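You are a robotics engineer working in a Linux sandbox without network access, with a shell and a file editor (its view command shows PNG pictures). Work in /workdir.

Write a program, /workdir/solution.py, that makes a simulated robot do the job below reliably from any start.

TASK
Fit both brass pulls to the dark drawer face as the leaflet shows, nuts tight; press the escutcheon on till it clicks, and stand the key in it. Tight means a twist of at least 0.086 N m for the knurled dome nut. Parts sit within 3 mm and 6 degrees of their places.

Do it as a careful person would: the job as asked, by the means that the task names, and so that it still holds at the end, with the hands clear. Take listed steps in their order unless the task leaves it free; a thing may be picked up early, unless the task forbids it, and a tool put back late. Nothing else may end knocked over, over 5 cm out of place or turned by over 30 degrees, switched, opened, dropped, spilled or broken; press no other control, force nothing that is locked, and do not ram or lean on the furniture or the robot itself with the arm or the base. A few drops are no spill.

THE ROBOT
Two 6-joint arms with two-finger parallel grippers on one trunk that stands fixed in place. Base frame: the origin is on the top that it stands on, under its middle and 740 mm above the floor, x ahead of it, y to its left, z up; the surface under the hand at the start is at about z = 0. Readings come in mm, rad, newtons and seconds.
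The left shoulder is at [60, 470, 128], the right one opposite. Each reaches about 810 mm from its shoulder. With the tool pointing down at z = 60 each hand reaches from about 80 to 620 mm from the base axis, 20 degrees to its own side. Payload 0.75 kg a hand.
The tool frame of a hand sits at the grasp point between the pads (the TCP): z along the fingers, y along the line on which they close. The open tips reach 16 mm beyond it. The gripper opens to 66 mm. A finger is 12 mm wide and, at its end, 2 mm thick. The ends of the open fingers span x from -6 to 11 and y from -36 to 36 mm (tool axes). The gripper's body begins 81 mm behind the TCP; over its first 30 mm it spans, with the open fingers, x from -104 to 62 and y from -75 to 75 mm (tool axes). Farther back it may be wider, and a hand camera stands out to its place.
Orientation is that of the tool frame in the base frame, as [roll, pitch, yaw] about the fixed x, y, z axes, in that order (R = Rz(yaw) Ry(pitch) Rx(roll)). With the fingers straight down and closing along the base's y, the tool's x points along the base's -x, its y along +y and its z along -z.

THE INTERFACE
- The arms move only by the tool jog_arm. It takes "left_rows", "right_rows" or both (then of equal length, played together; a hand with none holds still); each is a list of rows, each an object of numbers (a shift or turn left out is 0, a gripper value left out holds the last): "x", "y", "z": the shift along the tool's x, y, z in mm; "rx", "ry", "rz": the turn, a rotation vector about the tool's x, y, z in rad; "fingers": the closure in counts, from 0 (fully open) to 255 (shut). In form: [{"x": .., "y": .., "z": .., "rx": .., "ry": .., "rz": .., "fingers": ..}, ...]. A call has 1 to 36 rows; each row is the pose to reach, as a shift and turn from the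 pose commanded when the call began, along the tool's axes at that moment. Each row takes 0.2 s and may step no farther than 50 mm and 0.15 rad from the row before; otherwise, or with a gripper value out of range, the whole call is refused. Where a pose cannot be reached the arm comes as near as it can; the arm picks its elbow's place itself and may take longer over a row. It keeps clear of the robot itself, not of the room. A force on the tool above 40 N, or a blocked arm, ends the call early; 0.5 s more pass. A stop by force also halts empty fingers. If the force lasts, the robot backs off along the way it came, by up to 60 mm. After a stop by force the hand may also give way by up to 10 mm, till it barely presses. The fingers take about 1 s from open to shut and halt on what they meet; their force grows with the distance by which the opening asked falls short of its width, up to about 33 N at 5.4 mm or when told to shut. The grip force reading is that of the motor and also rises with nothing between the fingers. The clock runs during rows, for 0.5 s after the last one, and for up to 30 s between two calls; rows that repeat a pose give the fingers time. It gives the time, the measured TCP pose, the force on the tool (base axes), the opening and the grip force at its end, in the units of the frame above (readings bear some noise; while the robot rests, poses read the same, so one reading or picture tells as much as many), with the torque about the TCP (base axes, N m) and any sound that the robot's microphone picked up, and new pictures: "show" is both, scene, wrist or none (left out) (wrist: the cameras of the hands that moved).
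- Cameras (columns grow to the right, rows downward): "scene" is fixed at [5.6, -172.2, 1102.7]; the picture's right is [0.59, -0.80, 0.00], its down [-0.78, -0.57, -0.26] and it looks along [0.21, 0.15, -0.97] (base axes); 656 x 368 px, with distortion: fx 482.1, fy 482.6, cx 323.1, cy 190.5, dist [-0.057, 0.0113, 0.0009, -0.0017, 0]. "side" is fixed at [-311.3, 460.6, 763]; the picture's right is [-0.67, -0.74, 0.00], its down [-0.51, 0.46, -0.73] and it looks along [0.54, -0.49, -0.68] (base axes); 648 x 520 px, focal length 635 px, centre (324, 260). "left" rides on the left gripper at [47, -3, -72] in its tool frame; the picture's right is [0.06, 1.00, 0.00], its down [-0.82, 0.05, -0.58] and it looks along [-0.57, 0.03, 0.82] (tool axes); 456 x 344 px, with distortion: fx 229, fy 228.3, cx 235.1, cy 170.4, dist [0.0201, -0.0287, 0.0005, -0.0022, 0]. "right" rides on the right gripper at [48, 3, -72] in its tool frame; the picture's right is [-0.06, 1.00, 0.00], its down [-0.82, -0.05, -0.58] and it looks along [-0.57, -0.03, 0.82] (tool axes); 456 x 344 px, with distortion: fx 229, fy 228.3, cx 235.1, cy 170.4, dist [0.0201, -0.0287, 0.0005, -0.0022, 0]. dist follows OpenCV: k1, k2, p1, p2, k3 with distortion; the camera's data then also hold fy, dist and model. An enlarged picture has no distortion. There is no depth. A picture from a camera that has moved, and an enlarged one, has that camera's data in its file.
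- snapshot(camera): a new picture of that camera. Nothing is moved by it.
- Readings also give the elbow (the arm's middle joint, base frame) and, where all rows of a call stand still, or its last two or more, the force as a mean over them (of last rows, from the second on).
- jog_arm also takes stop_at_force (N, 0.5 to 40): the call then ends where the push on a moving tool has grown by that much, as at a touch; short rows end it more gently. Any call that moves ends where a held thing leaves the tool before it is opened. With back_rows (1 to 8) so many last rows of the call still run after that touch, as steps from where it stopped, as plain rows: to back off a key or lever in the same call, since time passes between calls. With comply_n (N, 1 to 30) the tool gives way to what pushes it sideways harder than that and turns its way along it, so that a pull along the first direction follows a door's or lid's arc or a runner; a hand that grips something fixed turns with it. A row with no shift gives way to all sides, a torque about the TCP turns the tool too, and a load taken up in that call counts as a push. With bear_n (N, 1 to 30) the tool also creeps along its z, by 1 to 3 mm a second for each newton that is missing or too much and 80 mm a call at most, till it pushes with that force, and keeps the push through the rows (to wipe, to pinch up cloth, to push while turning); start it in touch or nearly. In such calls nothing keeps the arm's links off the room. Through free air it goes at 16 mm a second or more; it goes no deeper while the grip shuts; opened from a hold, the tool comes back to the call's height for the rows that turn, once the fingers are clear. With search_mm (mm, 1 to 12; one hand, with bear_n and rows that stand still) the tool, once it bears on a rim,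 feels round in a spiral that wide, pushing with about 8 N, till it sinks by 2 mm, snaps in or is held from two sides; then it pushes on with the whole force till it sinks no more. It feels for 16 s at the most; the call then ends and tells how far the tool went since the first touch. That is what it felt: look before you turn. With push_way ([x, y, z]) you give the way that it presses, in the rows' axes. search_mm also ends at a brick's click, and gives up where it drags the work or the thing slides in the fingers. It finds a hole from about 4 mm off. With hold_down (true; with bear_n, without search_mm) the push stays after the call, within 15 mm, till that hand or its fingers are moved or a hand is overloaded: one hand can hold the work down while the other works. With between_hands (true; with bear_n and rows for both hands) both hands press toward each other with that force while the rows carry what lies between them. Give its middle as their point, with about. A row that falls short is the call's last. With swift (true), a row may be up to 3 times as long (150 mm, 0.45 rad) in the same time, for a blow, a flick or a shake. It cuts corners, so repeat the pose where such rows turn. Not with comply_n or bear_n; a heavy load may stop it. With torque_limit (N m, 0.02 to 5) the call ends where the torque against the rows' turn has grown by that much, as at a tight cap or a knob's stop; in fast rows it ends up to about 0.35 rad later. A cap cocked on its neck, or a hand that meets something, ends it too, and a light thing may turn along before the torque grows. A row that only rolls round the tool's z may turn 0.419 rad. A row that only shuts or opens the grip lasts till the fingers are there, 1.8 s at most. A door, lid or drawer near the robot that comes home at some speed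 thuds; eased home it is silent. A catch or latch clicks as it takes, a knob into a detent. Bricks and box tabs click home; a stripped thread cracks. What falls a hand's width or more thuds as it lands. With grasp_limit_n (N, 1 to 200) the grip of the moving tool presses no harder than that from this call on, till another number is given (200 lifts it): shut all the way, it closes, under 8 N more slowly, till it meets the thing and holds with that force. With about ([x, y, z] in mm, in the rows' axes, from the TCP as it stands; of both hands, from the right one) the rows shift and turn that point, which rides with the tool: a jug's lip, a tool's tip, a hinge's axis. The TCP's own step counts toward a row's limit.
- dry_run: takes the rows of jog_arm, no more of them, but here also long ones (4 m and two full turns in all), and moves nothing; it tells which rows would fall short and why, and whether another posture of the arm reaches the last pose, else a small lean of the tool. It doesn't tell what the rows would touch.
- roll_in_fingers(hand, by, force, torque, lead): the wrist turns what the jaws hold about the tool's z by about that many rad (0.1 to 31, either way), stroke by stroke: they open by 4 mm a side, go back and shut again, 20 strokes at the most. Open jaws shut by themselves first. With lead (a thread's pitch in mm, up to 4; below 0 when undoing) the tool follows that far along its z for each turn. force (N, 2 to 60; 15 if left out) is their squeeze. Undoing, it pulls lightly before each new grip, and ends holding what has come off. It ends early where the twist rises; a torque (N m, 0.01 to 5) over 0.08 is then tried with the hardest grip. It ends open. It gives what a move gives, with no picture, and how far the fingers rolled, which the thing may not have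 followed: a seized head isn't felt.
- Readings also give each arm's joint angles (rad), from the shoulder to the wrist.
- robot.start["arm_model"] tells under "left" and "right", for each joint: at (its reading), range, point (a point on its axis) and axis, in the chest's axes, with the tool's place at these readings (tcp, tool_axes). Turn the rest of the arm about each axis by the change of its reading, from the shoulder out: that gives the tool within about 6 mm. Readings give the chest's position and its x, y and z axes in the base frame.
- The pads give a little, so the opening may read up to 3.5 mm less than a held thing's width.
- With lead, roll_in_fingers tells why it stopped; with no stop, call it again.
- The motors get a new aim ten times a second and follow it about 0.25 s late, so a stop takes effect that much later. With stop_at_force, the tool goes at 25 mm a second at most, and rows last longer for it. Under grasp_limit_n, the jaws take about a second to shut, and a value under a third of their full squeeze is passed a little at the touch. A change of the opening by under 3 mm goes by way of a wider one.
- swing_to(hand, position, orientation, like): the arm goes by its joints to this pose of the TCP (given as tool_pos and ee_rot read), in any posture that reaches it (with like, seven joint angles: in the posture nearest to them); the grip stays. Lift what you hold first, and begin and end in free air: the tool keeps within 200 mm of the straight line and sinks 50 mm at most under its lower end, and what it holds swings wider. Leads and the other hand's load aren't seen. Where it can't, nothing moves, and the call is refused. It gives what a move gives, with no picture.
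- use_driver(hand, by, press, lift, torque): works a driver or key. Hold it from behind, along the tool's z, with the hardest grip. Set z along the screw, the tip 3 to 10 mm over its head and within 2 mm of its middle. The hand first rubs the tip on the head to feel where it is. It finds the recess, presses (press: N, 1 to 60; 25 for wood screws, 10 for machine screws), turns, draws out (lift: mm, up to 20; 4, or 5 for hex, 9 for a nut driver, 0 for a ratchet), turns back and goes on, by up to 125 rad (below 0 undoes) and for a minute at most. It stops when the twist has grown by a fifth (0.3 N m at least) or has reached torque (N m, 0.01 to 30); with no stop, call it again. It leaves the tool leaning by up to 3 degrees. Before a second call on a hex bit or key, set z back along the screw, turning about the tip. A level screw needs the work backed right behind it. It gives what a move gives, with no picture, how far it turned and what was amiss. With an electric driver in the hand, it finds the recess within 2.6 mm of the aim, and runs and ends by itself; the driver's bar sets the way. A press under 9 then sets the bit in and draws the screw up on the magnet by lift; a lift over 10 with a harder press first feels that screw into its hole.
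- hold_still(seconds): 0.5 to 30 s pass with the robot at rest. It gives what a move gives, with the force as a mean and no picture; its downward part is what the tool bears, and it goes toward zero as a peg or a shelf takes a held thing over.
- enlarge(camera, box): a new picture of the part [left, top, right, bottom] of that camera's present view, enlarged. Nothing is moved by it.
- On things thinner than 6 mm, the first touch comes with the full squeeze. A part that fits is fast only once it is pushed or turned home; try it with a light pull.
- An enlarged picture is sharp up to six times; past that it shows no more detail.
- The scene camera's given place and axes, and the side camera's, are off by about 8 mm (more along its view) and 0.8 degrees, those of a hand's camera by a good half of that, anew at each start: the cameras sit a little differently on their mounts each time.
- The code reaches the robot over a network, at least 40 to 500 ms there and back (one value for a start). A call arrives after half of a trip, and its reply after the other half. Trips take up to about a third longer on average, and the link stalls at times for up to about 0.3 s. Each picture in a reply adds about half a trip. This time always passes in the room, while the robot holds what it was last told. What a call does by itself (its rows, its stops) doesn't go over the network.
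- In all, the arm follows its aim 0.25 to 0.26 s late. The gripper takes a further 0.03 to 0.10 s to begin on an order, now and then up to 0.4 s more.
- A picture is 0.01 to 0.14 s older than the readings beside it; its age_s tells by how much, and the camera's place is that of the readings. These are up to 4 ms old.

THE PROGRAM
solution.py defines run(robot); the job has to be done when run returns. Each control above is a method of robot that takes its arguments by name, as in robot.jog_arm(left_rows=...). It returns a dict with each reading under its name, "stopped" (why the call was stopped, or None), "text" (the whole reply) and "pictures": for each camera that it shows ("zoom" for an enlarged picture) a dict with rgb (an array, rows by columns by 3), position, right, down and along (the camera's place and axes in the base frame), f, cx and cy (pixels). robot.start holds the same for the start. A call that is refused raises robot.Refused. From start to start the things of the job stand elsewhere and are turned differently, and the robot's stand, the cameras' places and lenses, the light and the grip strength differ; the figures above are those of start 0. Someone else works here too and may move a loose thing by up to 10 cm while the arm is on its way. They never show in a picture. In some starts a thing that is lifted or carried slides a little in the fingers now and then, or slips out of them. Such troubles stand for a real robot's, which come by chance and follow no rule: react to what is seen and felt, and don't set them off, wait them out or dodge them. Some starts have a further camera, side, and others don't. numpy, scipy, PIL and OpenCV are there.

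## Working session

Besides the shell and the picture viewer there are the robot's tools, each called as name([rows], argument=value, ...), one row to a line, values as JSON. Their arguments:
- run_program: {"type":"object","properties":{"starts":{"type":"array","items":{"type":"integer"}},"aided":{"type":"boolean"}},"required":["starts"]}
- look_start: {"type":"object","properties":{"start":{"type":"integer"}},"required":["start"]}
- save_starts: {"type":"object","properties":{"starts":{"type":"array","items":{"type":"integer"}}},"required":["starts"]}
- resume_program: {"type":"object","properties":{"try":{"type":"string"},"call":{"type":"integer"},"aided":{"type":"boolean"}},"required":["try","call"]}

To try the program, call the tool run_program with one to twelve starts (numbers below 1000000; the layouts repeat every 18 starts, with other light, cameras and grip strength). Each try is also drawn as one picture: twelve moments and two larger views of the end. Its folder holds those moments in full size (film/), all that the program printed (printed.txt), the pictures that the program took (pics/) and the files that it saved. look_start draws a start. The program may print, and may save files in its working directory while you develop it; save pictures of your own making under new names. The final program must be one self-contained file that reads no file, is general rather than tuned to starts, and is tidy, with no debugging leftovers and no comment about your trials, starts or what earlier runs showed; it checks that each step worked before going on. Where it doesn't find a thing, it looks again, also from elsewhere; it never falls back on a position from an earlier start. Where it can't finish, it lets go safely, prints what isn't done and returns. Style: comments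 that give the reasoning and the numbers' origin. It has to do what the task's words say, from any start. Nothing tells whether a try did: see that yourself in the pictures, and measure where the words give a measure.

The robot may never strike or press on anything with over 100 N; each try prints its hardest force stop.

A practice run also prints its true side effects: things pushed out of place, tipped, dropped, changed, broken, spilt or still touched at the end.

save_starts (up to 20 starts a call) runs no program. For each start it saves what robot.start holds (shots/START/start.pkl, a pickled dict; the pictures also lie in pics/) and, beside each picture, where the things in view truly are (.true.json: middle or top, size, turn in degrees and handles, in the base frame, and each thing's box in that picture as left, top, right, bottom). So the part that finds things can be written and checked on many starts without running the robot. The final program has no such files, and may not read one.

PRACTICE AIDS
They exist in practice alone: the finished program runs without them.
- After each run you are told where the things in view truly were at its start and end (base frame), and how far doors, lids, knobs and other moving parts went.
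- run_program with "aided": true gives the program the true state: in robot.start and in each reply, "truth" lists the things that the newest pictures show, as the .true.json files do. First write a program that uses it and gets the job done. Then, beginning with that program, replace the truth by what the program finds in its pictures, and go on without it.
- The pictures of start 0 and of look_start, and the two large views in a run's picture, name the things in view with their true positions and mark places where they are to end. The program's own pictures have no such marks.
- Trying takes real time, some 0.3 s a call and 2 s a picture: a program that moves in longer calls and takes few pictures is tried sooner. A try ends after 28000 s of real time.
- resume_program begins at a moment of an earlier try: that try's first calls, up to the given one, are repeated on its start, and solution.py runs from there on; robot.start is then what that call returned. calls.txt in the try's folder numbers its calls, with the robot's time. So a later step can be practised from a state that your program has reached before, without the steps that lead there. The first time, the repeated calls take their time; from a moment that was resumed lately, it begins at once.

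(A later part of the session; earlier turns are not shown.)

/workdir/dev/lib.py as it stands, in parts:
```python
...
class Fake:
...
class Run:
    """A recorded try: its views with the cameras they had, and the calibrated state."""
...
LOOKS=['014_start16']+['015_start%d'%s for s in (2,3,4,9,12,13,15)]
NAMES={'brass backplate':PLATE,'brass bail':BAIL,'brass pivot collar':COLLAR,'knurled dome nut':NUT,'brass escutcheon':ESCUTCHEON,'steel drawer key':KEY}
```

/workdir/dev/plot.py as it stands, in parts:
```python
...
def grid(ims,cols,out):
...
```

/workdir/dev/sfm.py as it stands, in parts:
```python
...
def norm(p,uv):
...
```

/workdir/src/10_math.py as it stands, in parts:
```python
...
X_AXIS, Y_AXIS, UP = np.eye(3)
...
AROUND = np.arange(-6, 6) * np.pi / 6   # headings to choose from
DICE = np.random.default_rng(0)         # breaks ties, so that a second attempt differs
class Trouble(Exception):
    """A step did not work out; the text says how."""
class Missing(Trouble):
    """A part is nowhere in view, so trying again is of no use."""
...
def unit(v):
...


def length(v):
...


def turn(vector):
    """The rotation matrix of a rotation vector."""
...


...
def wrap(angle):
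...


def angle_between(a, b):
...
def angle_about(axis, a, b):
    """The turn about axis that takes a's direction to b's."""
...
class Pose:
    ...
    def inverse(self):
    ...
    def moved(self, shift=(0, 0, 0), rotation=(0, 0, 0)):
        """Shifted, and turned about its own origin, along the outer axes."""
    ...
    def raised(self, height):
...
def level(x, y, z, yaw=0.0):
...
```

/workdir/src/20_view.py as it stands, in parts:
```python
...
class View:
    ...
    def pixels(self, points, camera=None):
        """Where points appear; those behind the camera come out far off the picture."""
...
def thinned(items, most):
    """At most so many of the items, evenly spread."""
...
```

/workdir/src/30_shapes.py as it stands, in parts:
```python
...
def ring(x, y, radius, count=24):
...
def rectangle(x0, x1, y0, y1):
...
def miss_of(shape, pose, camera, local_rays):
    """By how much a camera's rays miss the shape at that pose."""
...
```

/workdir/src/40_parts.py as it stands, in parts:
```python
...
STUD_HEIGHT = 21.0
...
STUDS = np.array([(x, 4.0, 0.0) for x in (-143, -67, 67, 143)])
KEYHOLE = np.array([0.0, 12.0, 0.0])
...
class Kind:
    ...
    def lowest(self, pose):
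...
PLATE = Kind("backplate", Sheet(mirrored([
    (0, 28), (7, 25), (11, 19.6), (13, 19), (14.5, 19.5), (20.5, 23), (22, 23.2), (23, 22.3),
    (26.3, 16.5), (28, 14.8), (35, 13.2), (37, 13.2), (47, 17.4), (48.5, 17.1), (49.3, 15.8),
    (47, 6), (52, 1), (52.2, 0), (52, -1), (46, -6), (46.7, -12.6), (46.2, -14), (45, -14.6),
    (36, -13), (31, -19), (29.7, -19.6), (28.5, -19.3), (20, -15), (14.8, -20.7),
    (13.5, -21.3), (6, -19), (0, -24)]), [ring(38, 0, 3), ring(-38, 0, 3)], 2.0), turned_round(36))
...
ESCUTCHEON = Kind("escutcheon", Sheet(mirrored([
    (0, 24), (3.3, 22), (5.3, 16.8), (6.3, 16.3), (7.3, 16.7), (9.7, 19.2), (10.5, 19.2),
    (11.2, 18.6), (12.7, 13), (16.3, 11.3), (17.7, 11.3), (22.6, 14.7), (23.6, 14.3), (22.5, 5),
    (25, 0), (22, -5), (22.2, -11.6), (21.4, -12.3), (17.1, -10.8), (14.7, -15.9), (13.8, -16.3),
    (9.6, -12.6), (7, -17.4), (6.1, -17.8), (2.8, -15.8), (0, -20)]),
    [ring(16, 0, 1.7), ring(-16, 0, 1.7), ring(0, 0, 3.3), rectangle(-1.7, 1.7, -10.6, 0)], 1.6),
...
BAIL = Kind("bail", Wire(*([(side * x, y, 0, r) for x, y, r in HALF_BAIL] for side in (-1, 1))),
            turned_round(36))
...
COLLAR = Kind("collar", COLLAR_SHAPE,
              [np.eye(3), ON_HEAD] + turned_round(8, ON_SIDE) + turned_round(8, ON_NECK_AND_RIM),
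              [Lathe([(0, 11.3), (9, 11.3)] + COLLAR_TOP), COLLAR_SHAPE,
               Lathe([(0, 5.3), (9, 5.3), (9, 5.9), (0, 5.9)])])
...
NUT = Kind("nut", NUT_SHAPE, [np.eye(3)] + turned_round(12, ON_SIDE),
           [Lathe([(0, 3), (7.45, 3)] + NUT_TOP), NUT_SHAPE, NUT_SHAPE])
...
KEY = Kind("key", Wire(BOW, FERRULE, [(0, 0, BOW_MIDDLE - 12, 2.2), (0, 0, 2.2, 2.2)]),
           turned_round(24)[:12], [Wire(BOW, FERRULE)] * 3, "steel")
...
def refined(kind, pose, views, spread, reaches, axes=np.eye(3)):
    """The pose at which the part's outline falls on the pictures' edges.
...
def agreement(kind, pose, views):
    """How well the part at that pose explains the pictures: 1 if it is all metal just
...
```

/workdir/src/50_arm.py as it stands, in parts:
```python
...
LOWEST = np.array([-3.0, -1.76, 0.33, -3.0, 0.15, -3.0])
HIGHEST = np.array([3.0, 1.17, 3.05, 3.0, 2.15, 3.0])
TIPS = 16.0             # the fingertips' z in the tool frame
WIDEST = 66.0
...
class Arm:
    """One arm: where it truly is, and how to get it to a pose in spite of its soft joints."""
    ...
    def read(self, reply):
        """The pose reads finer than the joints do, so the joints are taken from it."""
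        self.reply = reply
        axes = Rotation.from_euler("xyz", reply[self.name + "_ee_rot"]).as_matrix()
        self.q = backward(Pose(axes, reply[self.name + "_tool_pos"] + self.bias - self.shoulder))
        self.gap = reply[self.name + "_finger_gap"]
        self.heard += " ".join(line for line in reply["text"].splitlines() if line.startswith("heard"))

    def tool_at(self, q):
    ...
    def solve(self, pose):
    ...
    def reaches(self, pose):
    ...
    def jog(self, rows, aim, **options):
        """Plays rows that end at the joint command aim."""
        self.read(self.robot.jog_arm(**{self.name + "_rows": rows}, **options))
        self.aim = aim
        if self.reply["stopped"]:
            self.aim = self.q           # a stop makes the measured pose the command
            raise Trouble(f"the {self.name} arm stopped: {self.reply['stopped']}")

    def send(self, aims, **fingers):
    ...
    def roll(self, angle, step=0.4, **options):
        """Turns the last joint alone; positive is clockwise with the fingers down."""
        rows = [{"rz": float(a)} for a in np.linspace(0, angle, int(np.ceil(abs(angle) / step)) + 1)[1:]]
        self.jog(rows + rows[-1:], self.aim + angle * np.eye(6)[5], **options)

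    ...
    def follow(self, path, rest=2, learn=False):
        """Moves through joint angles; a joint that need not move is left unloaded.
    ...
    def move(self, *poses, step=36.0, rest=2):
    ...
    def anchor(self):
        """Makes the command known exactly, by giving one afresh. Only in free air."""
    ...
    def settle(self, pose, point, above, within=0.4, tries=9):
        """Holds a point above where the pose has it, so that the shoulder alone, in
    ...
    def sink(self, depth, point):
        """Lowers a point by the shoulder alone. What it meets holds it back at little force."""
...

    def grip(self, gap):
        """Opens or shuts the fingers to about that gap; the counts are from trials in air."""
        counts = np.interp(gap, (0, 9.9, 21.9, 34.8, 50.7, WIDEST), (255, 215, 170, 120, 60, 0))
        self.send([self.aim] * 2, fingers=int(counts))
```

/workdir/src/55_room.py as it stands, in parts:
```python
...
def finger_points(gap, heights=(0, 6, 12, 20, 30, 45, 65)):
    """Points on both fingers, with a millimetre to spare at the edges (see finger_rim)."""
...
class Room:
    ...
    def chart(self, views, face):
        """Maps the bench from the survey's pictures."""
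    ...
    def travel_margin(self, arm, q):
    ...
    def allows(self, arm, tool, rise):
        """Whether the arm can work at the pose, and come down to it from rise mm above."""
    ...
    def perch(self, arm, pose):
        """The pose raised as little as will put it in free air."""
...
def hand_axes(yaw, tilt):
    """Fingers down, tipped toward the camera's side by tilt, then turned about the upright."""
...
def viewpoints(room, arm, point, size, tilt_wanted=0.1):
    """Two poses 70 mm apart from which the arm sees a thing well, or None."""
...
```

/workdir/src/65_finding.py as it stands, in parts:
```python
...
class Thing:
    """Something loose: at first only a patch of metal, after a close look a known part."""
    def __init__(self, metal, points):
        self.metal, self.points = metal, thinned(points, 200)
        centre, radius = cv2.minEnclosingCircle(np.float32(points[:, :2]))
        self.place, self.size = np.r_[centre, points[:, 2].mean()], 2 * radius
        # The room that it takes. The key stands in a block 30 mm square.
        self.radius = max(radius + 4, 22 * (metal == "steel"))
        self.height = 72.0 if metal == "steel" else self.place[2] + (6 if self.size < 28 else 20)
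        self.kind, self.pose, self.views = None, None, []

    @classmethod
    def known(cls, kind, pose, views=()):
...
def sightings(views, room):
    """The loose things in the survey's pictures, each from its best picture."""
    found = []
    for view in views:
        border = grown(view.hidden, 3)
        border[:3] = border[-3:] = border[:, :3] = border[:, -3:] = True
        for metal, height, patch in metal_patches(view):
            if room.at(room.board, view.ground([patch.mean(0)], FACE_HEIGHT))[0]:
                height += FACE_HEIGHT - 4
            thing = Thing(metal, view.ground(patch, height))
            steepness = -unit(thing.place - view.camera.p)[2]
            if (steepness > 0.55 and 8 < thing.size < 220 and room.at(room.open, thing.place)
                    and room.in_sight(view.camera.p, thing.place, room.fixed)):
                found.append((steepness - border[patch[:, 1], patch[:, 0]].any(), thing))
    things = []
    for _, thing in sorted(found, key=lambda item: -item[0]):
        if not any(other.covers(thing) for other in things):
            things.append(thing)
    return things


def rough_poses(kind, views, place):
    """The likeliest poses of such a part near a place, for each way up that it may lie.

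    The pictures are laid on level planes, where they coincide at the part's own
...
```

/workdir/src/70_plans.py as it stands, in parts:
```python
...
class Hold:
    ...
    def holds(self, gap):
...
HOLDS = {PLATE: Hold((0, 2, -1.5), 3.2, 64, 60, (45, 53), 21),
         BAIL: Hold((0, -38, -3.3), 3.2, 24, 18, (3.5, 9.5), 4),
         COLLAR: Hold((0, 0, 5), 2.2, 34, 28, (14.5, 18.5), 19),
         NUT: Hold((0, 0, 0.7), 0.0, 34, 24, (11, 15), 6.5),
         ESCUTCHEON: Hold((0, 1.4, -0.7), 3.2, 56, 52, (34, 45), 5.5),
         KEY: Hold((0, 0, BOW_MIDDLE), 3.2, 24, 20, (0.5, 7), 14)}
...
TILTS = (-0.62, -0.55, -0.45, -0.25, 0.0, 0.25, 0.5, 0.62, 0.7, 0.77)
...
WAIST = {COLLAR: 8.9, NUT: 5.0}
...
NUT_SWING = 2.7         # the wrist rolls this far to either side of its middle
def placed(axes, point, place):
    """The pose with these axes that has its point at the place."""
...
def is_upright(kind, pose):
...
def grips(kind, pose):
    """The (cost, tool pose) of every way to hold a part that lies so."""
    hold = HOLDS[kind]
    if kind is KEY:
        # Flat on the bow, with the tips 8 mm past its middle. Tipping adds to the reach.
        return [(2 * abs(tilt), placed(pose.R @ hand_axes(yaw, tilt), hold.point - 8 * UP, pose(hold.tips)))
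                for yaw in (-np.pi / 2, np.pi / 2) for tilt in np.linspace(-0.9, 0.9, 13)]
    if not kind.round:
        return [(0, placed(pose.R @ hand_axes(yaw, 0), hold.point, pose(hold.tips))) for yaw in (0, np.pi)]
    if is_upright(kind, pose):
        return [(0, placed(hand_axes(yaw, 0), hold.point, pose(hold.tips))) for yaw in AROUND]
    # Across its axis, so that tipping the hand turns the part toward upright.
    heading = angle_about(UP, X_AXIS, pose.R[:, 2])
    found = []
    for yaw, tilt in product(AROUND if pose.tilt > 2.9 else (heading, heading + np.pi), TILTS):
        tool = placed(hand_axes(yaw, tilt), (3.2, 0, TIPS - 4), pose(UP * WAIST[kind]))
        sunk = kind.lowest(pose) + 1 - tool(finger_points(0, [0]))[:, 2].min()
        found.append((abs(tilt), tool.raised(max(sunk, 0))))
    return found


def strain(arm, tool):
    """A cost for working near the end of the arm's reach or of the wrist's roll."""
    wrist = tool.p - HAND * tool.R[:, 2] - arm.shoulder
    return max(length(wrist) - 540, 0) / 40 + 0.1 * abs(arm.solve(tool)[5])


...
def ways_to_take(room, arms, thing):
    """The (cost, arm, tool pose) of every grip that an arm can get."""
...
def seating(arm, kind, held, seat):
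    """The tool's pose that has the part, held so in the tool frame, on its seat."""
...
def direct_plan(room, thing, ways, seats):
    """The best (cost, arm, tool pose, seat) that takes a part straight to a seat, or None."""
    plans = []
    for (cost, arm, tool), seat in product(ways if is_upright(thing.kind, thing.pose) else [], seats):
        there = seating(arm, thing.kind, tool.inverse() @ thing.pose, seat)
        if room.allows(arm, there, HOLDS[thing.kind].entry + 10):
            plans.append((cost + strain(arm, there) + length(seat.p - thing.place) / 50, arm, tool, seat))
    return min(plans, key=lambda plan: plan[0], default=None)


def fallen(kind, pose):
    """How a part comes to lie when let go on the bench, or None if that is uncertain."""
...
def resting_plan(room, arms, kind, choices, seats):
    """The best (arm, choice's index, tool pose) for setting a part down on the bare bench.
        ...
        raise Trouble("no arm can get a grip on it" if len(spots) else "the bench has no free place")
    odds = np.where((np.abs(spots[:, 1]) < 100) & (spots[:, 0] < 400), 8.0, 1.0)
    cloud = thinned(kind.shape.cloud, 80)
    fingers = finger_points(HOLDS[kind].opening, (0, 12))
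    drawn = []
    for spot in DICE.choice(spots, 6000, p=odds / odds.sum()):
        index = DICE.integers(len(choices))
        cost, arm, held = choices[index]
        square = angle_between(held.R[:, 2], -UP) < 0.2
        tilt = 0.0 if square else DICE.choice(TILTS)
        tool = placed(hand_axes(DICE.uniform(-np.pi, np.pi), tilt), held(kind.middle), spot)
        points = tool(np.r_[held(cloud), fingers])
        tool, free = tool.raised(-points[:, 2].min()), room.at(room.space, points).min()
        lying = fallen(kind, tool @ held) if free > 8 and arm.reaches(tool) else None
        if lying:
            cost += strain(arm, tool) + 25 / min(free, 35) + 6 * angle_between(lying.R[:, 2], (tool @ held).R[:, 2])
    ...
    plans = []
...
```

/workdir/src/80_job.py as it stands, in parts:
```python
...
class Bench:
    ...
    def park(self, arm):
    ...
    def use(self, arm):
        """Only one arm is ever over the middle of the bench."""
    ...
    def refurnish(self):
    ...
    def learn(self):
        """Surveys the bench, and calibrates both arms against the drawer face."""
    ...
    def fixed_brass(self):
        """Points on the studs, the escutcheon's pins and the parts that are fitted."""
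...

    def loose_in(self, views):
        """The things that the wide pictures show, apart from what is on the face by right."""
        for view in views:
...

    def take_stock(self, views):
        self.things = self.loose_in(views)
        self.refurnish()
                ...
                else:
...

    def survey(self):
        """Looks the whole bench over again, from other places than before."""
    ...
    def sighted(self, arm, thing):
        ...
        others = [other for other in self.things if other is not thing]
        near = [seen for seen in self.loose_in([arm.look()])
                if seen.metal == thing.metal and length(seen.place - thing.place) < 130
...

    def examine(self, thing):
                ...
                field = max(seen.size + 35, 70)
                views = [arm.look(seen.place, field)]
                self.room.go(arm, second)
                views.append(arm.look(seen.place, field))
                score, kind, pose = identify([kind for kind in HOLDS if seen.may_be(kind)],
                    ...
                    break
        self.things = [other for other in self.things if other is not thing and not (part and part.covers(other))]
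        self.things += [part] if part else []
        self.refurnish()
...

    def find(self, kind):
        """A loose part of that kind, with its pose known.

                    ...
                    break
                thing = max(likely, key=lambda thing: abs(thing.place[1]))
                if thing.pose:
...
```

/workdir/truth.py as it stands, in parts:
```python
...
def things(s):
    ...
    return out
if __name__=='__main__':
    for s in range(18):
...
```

```bash
cd /workdir; python - <<'E'
p='src/70_plans.py'; s=open(p).read()
a=s.index('    if is_upright(kind, pose):\n        return [(0, placed(hand_axes'); b=s.index('def strain(')
s=s[:a]+'''    found = []
    if is_upright(kind, pose):
        found = [(0, placed(hand_axes(yaw, 0), hold.point, pose(hold.tips))) for yaw in AROUND]
        # Beside the mast or an arm's foot the hand has to lean away.
        turns = product(AROUND, (-0.45, 0.5))
    else:
        # Across its axis, so that tipping the hand turns the part toward upright.
        heading = angle_about(UP, X_AXIS, pose.R[:, 2])
        turns = product(AROUND if pose.tilt > 2.9 else (heading, heading + np.pi), TILTS)
    for yaw, tilt in turns:
        tool = placed(hand_axes(yaw, tilt), (3.2, 0, TIPS - 4), pose(UP * WAIST[kind]))
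        sunk = kind.lowest(pose) + 1 - tool(finger_points(0, [0]))[:, 2].min()
        found.append((3 * abs(tilt), tool.raised(max(sunk, 0))))
    return found


def is_square(held):
    """Whether a part's top faces the palm, going by its pose in the tool frame."""
    return angle_between(held.R[:, 2], -UP) < 0.2


'''+s[b:]
s=s.replace('''    for (cost, arm, tool), seat in product(ways if is_upright(thing.kind, thing.pose) else [], seats):
        there = seating(arm, thing.kind, tool.inverse() @ thing.pose, seat)
        if room.allows(arm, there, HOLDS[thing.kind].entry + 10):
''','''    for (cost, arm, tool), seat in product(ways, seats):
        held = tool.inverse() @ thing.pose
        if thing.kind is not KEY and not is_square(held):
            continue
        there = seating(arm, thing.kind, held, seat)
        if room.allows(arm, there, HOLDS[thing.kind].entry + 10):
''')
s=s.replace('''        square = angle_between(held.R[:, 2], -UP) < 0.2
        tilt = 0.0 if square else DICE.choice(TILTS)
''','''        tilt = 0.0 if is_square(held) else DICE.choice(TILTS)
''')
open(p,'w').write(s)

p='src/80_job.py'; s=open(p).read()
a=s.index('    def loose_in('); b=s.index('    def take_stock(')
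s=s[:a]+'''    def screened(self, view):
        """The view with that brass left out, as it would merge with a loose part's."""
        mask = np.zeros(view.hidden.shape, np.uint8)
        points = self.fixed_brass()
        for pixel, reach in zip(view.pixels(points), np.linalg.norm(points - view.camera.p, axis=1)):
            cv2.circle(mask, np.int32(pixel).tolist(), int(3.8 * view.lens[0, 0] / reach) + 2, 1, -1)
        view.hidden = view.hidden | (mask > 0)
        return view

    def look(self, arm, *target):
        return self.screened(arm.look(*target))

'''+s[b:]
s=s.replace("self.things = self.loose_in(views)","self.things = sightings([self.screened(view) for view in views], self.room)")
s=s.replace("self.loose_in([arm.look()])","sightings([self.look(arm)], self.room)")
s=s.replace("views = [arm.look(seen.place, field)]","views = [self.look(arm, seen.place, field)]").replace("views.append(arm.look(seen.place, field))","views.append(self.look(arm, seen.place, field))")
open(p,'w').write(s)

p='src/50_arm.py'; s=open(p).read()
s=s.replace('''        """Plays rows that end at the joint command aim."""
        self.read(self.robot.jog_arm(**{self.name + "_rows": rows}, **options))
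        self.aim = aim
        if self.reply["stopped"]:
            self.aim = self.q           # a stop makes the measured pose the command
            raise Trouble(f"the {self.name} arm stopped: {self.reply['stopped']}")
''','''        """Plays rows that end at the joint command aim. Tells whether a torque limit ended them."""
        self.read(self.robot.jog_arm(**{self.name + "_rows": rows}, **options))
        stopped = self.reply["stopped"]
        self.aim = self.q if stopped else aim       # a stop makes the measured pose the command
        if stopped and not ("torque_limit" in options and "torque" in stopped):
            raise Trouble(f"the {self.name} arm stopped: {stopped}")
        return bool(stopped)
''')
s=s.replace("        self.jog(rows + rows[-1:], self.aim + angle","        return self.jog(rows + rows[-1:], self.aim + angle")
s=s.replace('''        self.gap = reply[self.name + "_finger_gap"]
''','''        self.gap = reply[self.name + "_finger_gap"]
        self.twist = reply[self.name + "_torque"][2]
''')
s=s.replace('''    def grip(self, gap):''','''    def relax(self):
        """Takes off the push that the soft joints keep up against what the tool touches."""
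        self.follow([self.q], rest=0)

    def grip(self, gap):''')
open(p,'w').write(s)
E
cat > src/90_fitting.py <<'E'


# ---------------------------------------------------------------- fitting

KEY_DEPTH = 12.4
# Each kind's seats in the drawer face's axes, in the leaflet's order. The bail's wire
# lies on the plate, the collar's neck stands on the plate, and the nut on the collar.
SEATS = {PLATE: [(-105, 4, 0), (105, 4, 0)], BAIL: [(-105, 4, 4), (105, 4, 4)],
         COLLAR: STUDS + 2 * UP, NUT: STUDS + 14.5 * UP,
         ESCUTCHEON: [KEYHOLE], KEY: [KEYHOLE - KEY_DEPTH * UP]}
# Where to aim next when a part stands on its stud, along the tool's x and y. The holes
# leave about a millimetre, and one picture tells the tool's x less well than its y.
NUDGES = [(0, 0), (0, 0), (1.1, 0), (-1.1, 0), (0, 1.1), (0, -1.1), (0, 0), (1.7, 1), (-1.7, -1), (1.7, -1), (-1.7, 1)]
# The wrist's own friction reads up to 0.155 N m, so this leaves at least 0.115 on the nut.
TIGHT_READING = 0.27


class Fitter(Bench):
    """Carries the parts to the drawer face and fits them."""

    def __init__(self, robot):
        super().__init__(robot)
        self.carried = None     # (arm, kind, the part's pose in the tool frame)

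    # -- carrying

    def carry(self, arm, kind, held):
        self.carried = arm, kind, held
        arm.load = held(thinned(kind.shape.cloud, 40))

    def let_go(self, arm, gap):
        self.carried, arm.load = None, np.zeros((0, 3))
        arm.relax()
        arm.grip(gap)

    def rise(self, arm):
        self.room.go(arm, self.room.perch(arm, arm.tool.raised(30)))

    def pick(self, arm, thing, tool):
        """Takes a part with the planned grip; gives its pose in the tool frame."""
        kind, hold = thing.kind, HOLDS[thing.kind]
        planned, pose, thing.pose = tool.inverse() @ thing.pose, thing.pose, None
        self.use(arm).grip(hold.opening)
        self.room.go(arm, self.room.perch(arm, tool.raised(35)))
        # A last look, in the very posture of the grip and with the hand that takes it.
        view = self.look(arm, thing.place, thing.size + 40)
        pose = refined(kind, pose, [view], [4, 4, 0.7, 0.01, 0.01, 0.05], [5, 3, 1.5, 0.8])
        if agreement(kind, pose, [view]) < 0.6:
            raise Trouble(f"the {kind.name} is not where it was seen")
        tool = pose @ planned.inverse()
        arm.move(tool.raised(12), step=15, rest=0)
        arm.settle(tool, hold.point, 4, within=0.6)
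        # Most grips reach down to the ground, which the fingertips are to touch.
        grounded = kind is not KEY and tool(finger_points(0, [0]))[:, 2].min() < kind.lowest(pose) + 1.5
        arm.sink(arm.tool(hold.point)[2] - tool(hold.point)[2] + 1.5 * grounded, hold.point)
        held = arm.tool.inverse() @ pose
        held.p[1] = planned.p[1]        # the pads centre it
        arm.grip(0)
        if not hold.holds(arm.gap):
            gap = arm.gap
            self.let_go(arm, hold.opening)
            raise Trouble(f"the fingers shut to {gap} mm, which is not a {kind.name}")
        self.things.remove(thing)
        self.refurnish()
        self.carry(arm, kind, held)
        arm.move(arm.tool.raised(20), step=8, rest=0)
        return held

    def check_grip(self, arm, kind):
        if not HOLDS[kind].holds(arm.gap):
            raise Trouble(f"the {kind.name} has slipped in the fingers")

    def put(self, arm, kind, held, tool):
        """Sets the carried part down on the bench; gives it as a loose thing."""
        hold = HOLDS[kind]
        self.room.go(arm, tool.raised(14), rest=0)
        self.check_grip(arm, kind)
        arm.move(tool.raised(5), step=5)
        arm.sink(arm.tool(hold.point)[2] - tool(hold.point)[2] + 5, hold.point)
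        pose = arm.tool @ held
        self.let_go(arm, hold.opening)
        thing = Thing.known(kind, fallen(kind, tool @ held).moved((pose.p - (tool @ held).p) * (1, 1, 0)))
        if not is_square(held):
            thing.pose = None           # it may have rolled or fallen otherwise
        self.things.append(thing)
        self.refurnish()
        self.rise(arm)
        return thing

    def measure_held(self, arm, kind, held, seat):
        """How the part now sits in the fingers, seen near its seat against no other brass."""
        there = seating(arm, kind, held, seat)
        brass = np.concatenate([thinned(self.fixed_brass(), 1500)] + [thing.points[::4] for thing in self.things])
        options = []
        for shift in np.r_[[(0, 0)], ring(0, 0, 40, 8), ring(0, 0, 80, 8)]:
            pose = self.room.perch(arm, there.moved((*shift, 35)))
            camera = pose @ arm.mount
            miss = miss_of(kind.shape, pose @ held, camera, unit((brass - camera.p) @ camera.R))
            options.append((np.sum(np.abs(miss) < 7) / 5 + length(shift) / 40 + 30 * (not arm.reaches(pose)), pose))
        self.room.go(arm, min(options, key=lambda option: option[0])[1])
        self.check_grip(arm, kind)
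        view = self.look(arm, (arm.tool @ held)(kind.middle), 1.3 * kind.size + 10)
        turning = [0.01, 0.03, 0.001] if kind.round else [0.02, 0.04, 0.05]
        pose = refined(kind, arm.tool @ held, [view], [2.5, 1, 1.5] + turning, [4, 2, 1, 0.7], arm.tool.R)
        if agreement(kind, pose, [view]) < 0.6:
            raise Trouble(f"the {kind.name} has shifted in the fingers")
        self.carry(arm, kind, arm.tool.inverse() @ pose)
        return self.carried[2]

    # -- putting on

    def thread(self, arm, kind, held, seat):
        """Lowers a part over its studs or pins, or into its hole; gives (held, tool seated).

        The shoulder's command goes 7 mm below the first touch. If the part stands on
        something, that makes a push of only some newtons, and the tool stays up."""
        hold = HOLDS[kind]
        for attempt, nudge in enumerate(NUDGES):
            if nudge == (0, 0):
                held = self.measure_held(arm, kind, held, seat)
            tool = seating(arm, kind, held, seat)
            tool = tool.moved(tool.R @ (*nudge, 0) * (1, 1, 0))
            entry = tool.raised(hold.entry)
            if nudge == (0, 0):
                self.room.go(arm, entry.raised(10), rest=0)
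            arm.settle(entry, held.p, 2.5)
            self.check_grip(arm, kind)
            arm.sink(9.5, held.p)
            if kind is NUT:
                if self.catches_thread(arm, held):
                    return held, tool
            elif kind is BAIL or entry(held.p)[2] - arm.tool(held.p)[2] > 3.5:
                return held, tool
            arm.sink(-6, held.p)
        raise Trouble(f"the {kind.name} does not go on")

    def mount(self, arm, kind, held, seat):
        """Puts the carried part on its seat and checks that it stays there."""
        hold = HOLDS[kind]
        arm.heard = ""
        held, tool = self.thread(arm, kind, held, seat)
        if kind is NUT:
            return self.screw(arm, tool(held.p) + (STUD_HEIGHT - 14.5) * UP)
        if hold.entry > 10:
            arm.move(tool.raised(3), step=5, rest=0)
        arm.sink(arm.tool(held.p)[2] - tool(held.p)[2] + 6, held.p)
        if arm.tool(held.p)[2] - tool(held.p)[2] > 4.5:
            raise Trouble(f"the {kind.name} sticks above its seat")
        self.let_go(arm, hold.release)
        thing = Thing.known(kind, seat)
        thing.pose = None
        self.things.append(thing)       # a loose thing again, unless it passes the check
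        if kind is COLLAR:
            # Brass on brass shows no outline, so the fingers feel that it is there.
            arm.grip(0)
            gap = arm.gap
            arm.grip(hold.release)
            if not hold.holds(gap):
                raise Trouble("the collar is not down on its stud")
        if kind is ESCUTCHEON:
            self.press(arm, seat, tool.R)
        self.rise(arm)
        if kind is not COLLAR:
            self.check_seat(arm, kind, seat)
        self.things.remove(thing)

    def check_seat(self, arm, kind, seat):
        arm.grip(WIDEST)
        view = self.look(arm, seat(kind.middle), kind.size + 30)
        pose = refined(kind, seat, [view], [3, 3, 0.1, 0.005, 0.005, 0.1], [4, 2, 1])
        # The key has play in the keyhole, so its bow may stand well aside.
        allowed = 6 if kind is KEY else 2.5
        if (agreement(kind, pose, [view]) < 0.55 or length(pose.p - seat.p) > allowed
                or abs(wrap(pose.yaw - seat.yaw)) > allowed / 30):
            raise Trouble(f"the {kind.name} does not lie on its seat")

    def press(self, arm, seat, axes):
        """Presses the escutcheon with both fingertips, between its pins, till it clicks."""
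        point = HOLDS[ESCUTCHEON].point
        tool = placed(axes, point, seat((0, 0, 1.6)))
        arm.move(tool.raised(15), step=8, rest=0)
        arm.grip(14)
        arm.settle(tool, point, 6, within=1.0)
        # The arm gives about 1 mm to the newton, so these are some 8 to 22 N.
        for depth in (14, 16, 22):
            if "snap" not in arm.heard:
                arm.sink(depth, point)
        arm.relax()
        if "snap" not in arm.heard:
            raise Trouble("the escutcheon has not clicked")

    # -- the nuts

    def catches_thread(self, arm, held):
        """Gives the nut on its stud one stroke, and tries it with a light pull."""
        arm.roll(NUT_SWING - arm.q[5])
        height = arm.tool(held.p)[2]
        arm.sink(-6, held.p)
        if arm.tool(held.p)[2] - height < 2.5:
            return True
        arm.sink(-8, held.p)
        arm.roll(-NUT_SWING - arm.q[5])
        return False

    def screw(self, arm, top):
        """Runs a nut down the stud whose top is given, and tightens it.

        It sinks 4.5 mm in five turns. The fingertips stay 3.5 mm under the stud's top,
        where they have the knurl all the way and clear the collar."""
        hold = HOLDS[NUT]
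        heading = angle_about(UP, X_AXIS, top - arm.shoulder)
        tool = placed(hand_axes(heading + NUT_SWING, 0), hold.point, top - 3.5 * UP)
        for _ in range(12):
            self.let_go(arm, hold.release)
            arm.sink(-3, hold.point)
            arm.roll(-NUT_SWING - arm.q[5])
            arm.settle(tool, hold.point, 0.5, within=0.7)
            arm.grip(0)
            if not hold.holds(arm.gap):
                self.let_go(arm, hold.release)
                self.stale = True
                raise Trouble("the nut is no longer on its stud")
            if arm.roll(NUT_SWING - arm.q[5], 0.3, torque_limit=0.1) and self.tightens(arm):
                self.let_go(arm, hold.release)
                self.rise(arm)
                arm.anchor()
                return
        self.let_go(arm, hold.release)
        raise Missing("a nut does not come tight")

    def tightens(self, arm):
        """Turns on in small steps till the twist reads tight; it grows by 0.33 N m a radian."""
        for _ in range(9):
            if arm.twist > TIGHT_READING:
                return True
            if arm.aim[5] > HIGHEST[5]:
                break
            arm.roll(0.15)
        return False

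    # -- the whole job

    def recover(self):
        """After trouble: sets down what is carried, frees the hands, and looks for what is lost."""
        if self.carried:
            arm, kind, held = self.carried
            if HOLDS[kind].holds(arm.gap):
                self.rise(arm)
                _, _, tool = resting_plan(self.room, self.arms, kind, [(0, arm, held)], self.seats[kind])
                self.put(arm, kind, held, tool).pose = None
            else:
                self.let_go(arm, HOLDS[kind].opening)
                self.stale = True
        for arm in self.arms:
            if self.room.travel_margin(arm, arm.q) < 15:
                self.rise(arm)
            arm.anchor()
        if self.stale:
            self.survey()
            self.stale = False

    def advance(self, kind):
        """Takes one such part a step on: to its seat, or else to a better place on the bench."""
        thing = self.find(kind)
        ways = ways_to_take(self.room, self.arms, thing)
        plan = direct_plan(self.room, thing, ways, self.seats[kind])
        if plan:
            _, arm, tool, seat = plan
            self.mount(arm, kind, self.pick(arm, thing, tool), seat)
            self.seats[kind].remove(seat)
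            self.fitted.append((kind, seat))
            self.refurnish()
        else:
            choices = [(cost, arm, tool.inverse() @ thing.pose) for cost, arm, tool in ways]
            arm, index, place = resting_plan(self.room, self.arms, kind, choices, self.seats[kind])
            self.put(arm, kind, self.pick(arm, thing, ways[index][2]), place).next = True

    def fit_all(self, kind):
        troubled = False
        for _ in range(12 + 6 * len(self.seats[kind])):
            try:
                if troubled:
                    self.recover()
                troubled = False
                self.advance(kind)
            except Missing:
                raise
            except Trouble as trouble:
                print(f"Trying again, as {trouble}.")
                troubled = True
            if not self.seats[kind]:
                return
        raise Trouble(f"a {kind.name} could not be fitted")

    def work(self):
        self.learn()
        self.stale = False
        self.seats = {kind: [self.face.moved(self.face.R @ at) for at in places] for kind, places in SEATS.items()}
        for kind in SEATS:
            self.fit_all(kind)


def run(robot):
    fitter = Fitter(robot)
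    fitter.work()
    for arm in fitter.arms:
        fitter.park(arm)
E
python - <<'E'
p='/workdir/src/80_job.py'; s=open(p).read()
s=s.replace("thing = max(likely, key=lambda thing: abs(thing.place[1]))","thing = max(likely, key=lambda thing: abs(thing.place[1]) + 1000 * thing.next)")
s=s.replace("                    break\n        self.things = [other","                    part.next = thing.next\n                    break\n        self.things = [other")
open(p,'w').write(s)
p='/workdir/src/65_finding.py'; s=open(p).read()
s=s.replace("        self.kind, self.pose, self.views = None, None, []\n","        self.kind, self.pose, self.views = None, None, []\n        self.next = False       # whether it is already on its way\n")
open(p,'w').write(s)
E
cat > dev/t27.py <<'E'
# offline planner test: real charts, truth poses, teleporting arms
from lib import *
import lib,time
from truth import things
def tele(s,*poses,**k):
    for p in poses: s.q=np.clip(s.solve(p),LOWEST,HIGHEST)
Arm.move=tele
def true_pose(kind,t,rng):
    yaw=np.radians(t['yaw']); tilt=np.radians(t['tilt']); c=np.array(t['centre'])
    if kind.round: R=turn(UP*rng.uniform(0,6.3))@turn(X_AXIS*tilt)
    else: R=turn(UP*yaw)@turn(Y_AXIS*tilt*(kind is not KEY)*rng.choice([-1,1]))
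    return placed(R,kind.middle,c-(UP*2 if kind is PLATE else 0))
def bench_of(name):
    r=Run(name); b=Fitter(Fake(r.start)); b.arms=r.arms; b.face=r.face
    V=[r.view(n) for n in r.V if n<=r.learned_at][:16]; b.room.chart(V,b.face); return r,b
if __name__=='__main__':
  for name in LOOKS[int(sys.argv[1]):int(sys.argv[2])]:
    r,b=bench_of(name); rng=np.random.default_rng(1); t0=time.time()
    b.things=[Thing.known(NAMES[t['name']],true_pose(NAMES[t['name']],t,rng)) for t in things(r.n) if t['name'] in NAMES]; b.refurnish()
    b.seats={kind:[b.face.moved(b.face.R@at) for at in places] for kind,places in SEATS.items()}; print('--',name,b.face.p[:2])
    def go(arm,pose,what):
        try: b.use(arm); b.room.go(arm,pose)
        except Trouble as e: print('[NOWAY %s %s]'%(what,pose.p.round()),end=' '); tele(arm,pose)
    for kind in SEATS:
        for _ in range(14):
            if not b.seats[kind]: break
            th=b.find(kind); ways=ways_to_take(b.room,b.arms,th); plan=direct_plan(b.room,th,ways,b.seats[kind])
            if th.pose and not th.next:
                for a in sorted(b.arms,key=lambda a:length(a.shoulder-th.place)):
                    P=viewpoints(b.room,a,th.place,th.size)
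                    if P: go(a,P[0],'view'); go(a,P[1],'view'); break
                else: print('[NOVIEW]',end=' ')
            if plan:
                c,a,tool,seat=plan; go(a,tool,'pick'); b.things.remove(th); b.refurnish(); go(a,seating(a,kind,tool.inverse()@th.pose,seat),'seat'); b.seats[kind].remove(seat); print('%s:%s%.1f'%(kind.name[:2],a.name[0],c)+('(t%.0f)'%(180-tool.tilt*57.3) if kind is KEY else ''),end=' ')
            else:
                try: a,i,place=resting_plan(b.room,b.arms,kind,[(c,a,t.inverse()@th.pose) for c,a,t in ways],b.seats[kind])
                except Trouble as e: print('[%s %s %s]'%(kind.name,th.place.round(),e),end=' '); b.things.remove(th); b.seats[kind].pop(); continue
                tool=ways[i][2]; go(a,tool,'pick'); b.things.remove(th); b.refurnish(); go(a,place,'put'); n=Thing.known(kind,fallen(kind,place@tool.inverse()@th.pose)); n.next=True; b.things.append(n); b.refurnish()
                print('<%s %s t%.0f(%.0f)>%d,%d t%.0f(%.0f)>'%(kind.name[:2],a.name[0],th.pose.tilt*57.3,180-tool.tilt*57.3,*n.place[:2],n.pose.tilt*57.3,180-place.tilt*57.3),end=' ')
    print('%.0fs'%(time.time()-t0),flush=True)
E
(python dev/t27.py 0 4 > v/o1.txt 2>&1 &  python dev/t27.py 4 8 > v/o2.txt 2>&1; wait); cat v/o1.txt v/o2.txt
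```

```text
-- 014_start16 [259.9  104.47]
[backplate [220. 485.  20.] no arm can get a grip on it] ba:l5.7 ba:l3.5 ba:l7.1 co:r6.9 <co r t180(40)>337,-364 t90(36)> <co r t90(-0)>446,-205 t90(-0)> <co r t90(-0)>430,-336 t90(-0)> <co r t90(40)>75,-192 t0(36)> [NOWAY seat [266.  40.  59.]] co:r6.6 <co r t0(-0)>135,-52 t0(-0)> co:l5.2 co:l4.5 nu:r3.8 [nut [93. 64.  9.] no arm can get a grip on it] <nu r t0(26)>152,97 t0(26)> nu:l3.1 nu:l5.4 <es r t0(-0)>138,52 t0(-0)> es:l3.0 ke:r10.0(t26) 81s
-- 015_start2 [265.57  52.84]
ba:l5.8 [backplate [231. 416.  20.] no arm can get a grip on it] [bail [342. 314.  12.] no arm can get a grip on it] ba:l3.4 co:r5.7 [collar [ 419. -211.   12.] no arm can get a grip on it] co:r7.9 co:l5.7 <nu r t90(40)>122,-97 t0(36)> nu:r3.4 nu:r4.0 nu:r9.4 nu:l3.9 es:r6.6 ke:r8.6(t-0) 14s
-- 015_start3 [320.96   1.15]
ba:l5.8 ba:l12.7 ba:l5.2 ba:l9.6 <co r t90(14)>112,-185 t90(14)> [NOWAY put [185.  68.  17.]] <co l t90(36)>192,62 t0(40)> [NOWAY pick [194.  61.  21.]] co:l2.7 co:r5.3 co:r3.9 <co r t90(-0)>194,-64 t90(-0)> <co r t90(36)>125,-152 t0(40)> [NOWAY seat [326. 142.  59.]] co:l9.6 nu:r6.9 nu:r3.7 [NOWAY put [203.  32.  19.]] <nu r t0(26)>205,32 t0(26)> nu:l2.9 <nu r t0(-0)>210,-5 t0(-0)> nu:l4.1 es:r6.5 ke:r8.0(t9) 97s
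-- 015_start4 [316.41  11.8 ]
ba:l5.6 <ba l t0(-0)>193,1 t0(-0)> ba:r3.4 ba:l5.4 <ba l t26(26)>193,-8 t0(-0)> ba:r3.4 co:r5.2 co:r5.0 [NOWAY pick [ 93. -93.  21.]] [NOWAY put [206.  38.  21.]] <co r t0(26)>207,40 t0(26)> co:l2.4 co:l5.7 nu:r4.8 nu:r6.4 [nut [ 475. -216.    9.] no arm can get a grip on it] [nut [384.  77.   9.] no arm can get a grip on it] es:r6.4 ke:r8.3(t17) 19s
-- 015_start9 [269.62  54.29]
[backplate [220. 435.  20.] no arm can get a grip on it] ba:l5.5 ba:l4.7 ba:l7.3 co:r6.8 co:r6.7 [NOWAY view [  63. -248.   97.]] [NOWAY seat [274. 123.  59.]] co:r11.9 co:l2.3 nu:r3.7 nu:r3.9 [NOWAY seat [273. 121.  67.]] nu:r9.5 nu:l5.7 es:r7.4 ke:r8.7(t-0) 7s
-- 015_start12 [312.3  107.17]
ba:l5.4 ba:l9.8 ba:l3.3 ba:l4.2 <co r t0(29)>187,-42 t0(29)> co:r2.7 co:r8.1 [NOWAY view [ 117. -166.  101.]] [NOWAY put [150.  18.  21.]] <co r t0(-0)>147,17 t0(-0)> co:l4.6 co:l5.3 nu:r2.0 <nu l t0(26)>200,30 t0(26)> nu:l2.8 [NOWAY put [212.  69.  16.]] <nu r t0(29)>220,72 t0(29)> nu:l3.2 nu:l6.1 <es r t0(-0)>170,7 t0(-0)> es:l3.8 ke:r10.5(t43) 43s
-- 015_start13 [322.94   5.23]
ba:l5.5 <ba l t16(16)>168,4 t0(-0)> ba:r4.0 [bail [204. 389.   3.] no arm can get a grip on it] ba:l3.1 <co r t90(-0)>134,-107 t90(-0)> <co r t90(-0)>95,-245 t90(-0)> [NOWAY put [173. 106.  17.]] <co l t90(36)>177,97 t0(40)> co:l3.1 co:r4.0 co:r2.7 <co r t0(-0)>187,5 t0(-0)> co:l4.0 nu:r5.3 <nu r t0(29)>207,65 t0(29)> nu:l2.8 nu:r5.5 nu:l4.6 es:r7.4 ke:r8.1(t17) 87s
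-- 015_start15 [317.92  55.95]
ba:l5.8 ba:l11.0 ba:l4.4 ba:r4.3 co:r4.4 [collar [ 457. -231.   12.] no arm can get a grip on it] <co r t0(-0)>167,17 t0(-0)> co:l3.8 co:l4.8 nu:r6.6 <nu r t90(32)>220,-10 t0(40)> nu:r2.7 nu:l2.1 <nu r t0(26)>210,-5 t0(26)> nu:l5.0 es:r8.0 ke:r9.2(t17) 37s
```

```bash
cd /workdir; cat > dev/t28.py <<'E'
from t27 import *
ims=[]
for name in sys.argv[1:]:
    r,b=bench_of(name); R=b.room; rng=np.random.default_rng(1)
    b.things=[Thing.known(NAMES[t['name']],true_pose(NAMES[t['name']],t,rng)) for t in things(r.n) if t['name'] in NAMES]; b.refurnish()
    im=np.stack([np.clip(R.wide,0,255),np.clip(R.close*1.0,0,255),R.bare*90+(R.wide>0)*50],-1).astype(np.uint8)
    f=lambda p:np.int32((np.array(p)[...,:2]-R.LOW)/R.CELL)[...,::-1]
    for t in b.things: cv2.circle(im,tuple(f(t.place).tolist()),3,(0,255,255),-1)
    L=[t for t in things(r.n) if 'leaflet' in t['name']][0]; print(L)
    c=level(*L['centre'],np.radians(L['yaw']))(np.c_[rectangle(-L['size'][0]/2,L['size'][0]/2,-L['size'][1]/2,L['size'][1]/2),np.zeros(4)]); cv2.polylines(im,[f(c)],True,(0,0,255))
    ims.append(im[::-1,::-1][40:400,80:640].copy())
grid(ims,2,'v/a.png')
E
python dev/t28.py 015_start2 015_start4 015_start15 014_start16
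```

```text
{'name': 'brasses leaflet', 'centre': [473.0, 32.0, 133.0], 'size': [420.0, 193.0, 265.0], 'yaw': -86.0, 'tilt': 0, 'foot_top_z': [0.0, 265.0], 'box': [-11, 89, 227, 324]}
{'name': 'brasses leaflet', 'centre': [535.0, 40.0, 133.0], 'size': [420.0, 193.0, 265.0], 'yaw': -97.0, 'tilt': 0, 'foot_top_z': [0.0, 265.0], 'box': [-9, 66, 137, 313]}
{'name': 'brasses leaflet', 'centre': [549.0, 42.0, 133.0], 'size': [420.0, 193.0, 265.0], 'yaw': -100.0, 'tilt': 0, 'foot_top_z': [0.0, 265.0], 'box': [-12, 156, 260, 360]}
{'name': 'brasses leaflet', 'centre': [532.0, 151.0, 133.0], 'size': [420.0, 193.0, 265.0], 'yaw': -89.0, 'tilt': 0, 'foot_top_z': [0.0, 265.0], 'box': [-12, 120, 246, 360]}
```

View /workdir/v/a.png

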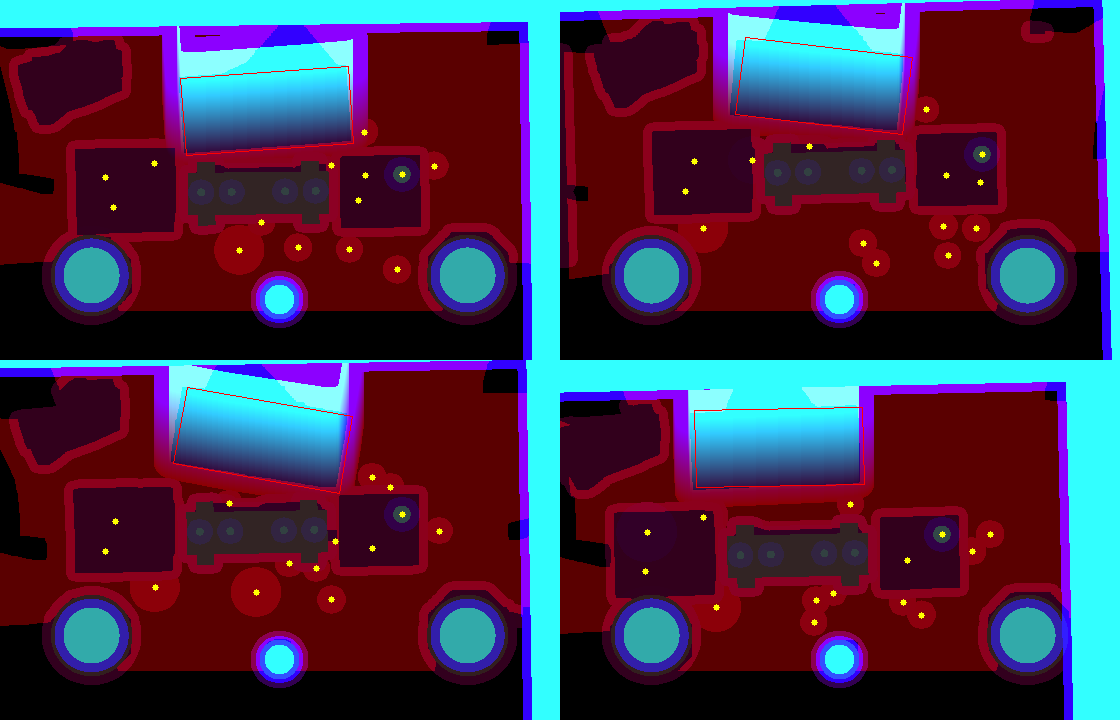

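look_start(start=4)

```text
time_s: 0.0
left_tool_pos: [432.7, 364.0, 231.5]
left_ee_rot: [3.135, -0.021, 3.14]
left_contact_force: [-0.3, -0.5, 0.2]
left_torque: [-0.01, -0.03, 0.0]
left_finger_gap: 66.2
left_gripper_force: 0.0
left_joint angles: [0.278, 0.11, 0.0, 1.422, 0.0, 1.63, 0.274]
left_elbow: [146.3, 443.4, 419.6]
right_tool_pos: [286.7, -17.4, 230.1]
right_ee_rot: [-3.124, -0.01, -3.133]
right_contact_force: [-0.3, -1.8, -1.1]
right_torque: [0.02, 0.0, -0.01]
right_finger_gap: 65.9
right_gripper_force: 0.0
right_joint angles: [1.107, 0.637, 0.0, 0.609, 0.002, 1.916, 1.096]
right_elbow: [161.0, -269.0, 335.4]
chest position: [-0.1, -0.0, 127.9]
chest axes: [[1.0, -0.0002, 0.0], [0.0002, 1.0, 0.0], [0.0, 0.0, 1.0]]
pictures: runs/016_start4/pics/000_scene.png, runs/016_start4/pics/000_right.png, runs/016_start4/pics/000_left.png, runs/016_start4/pics/000_side.png
```

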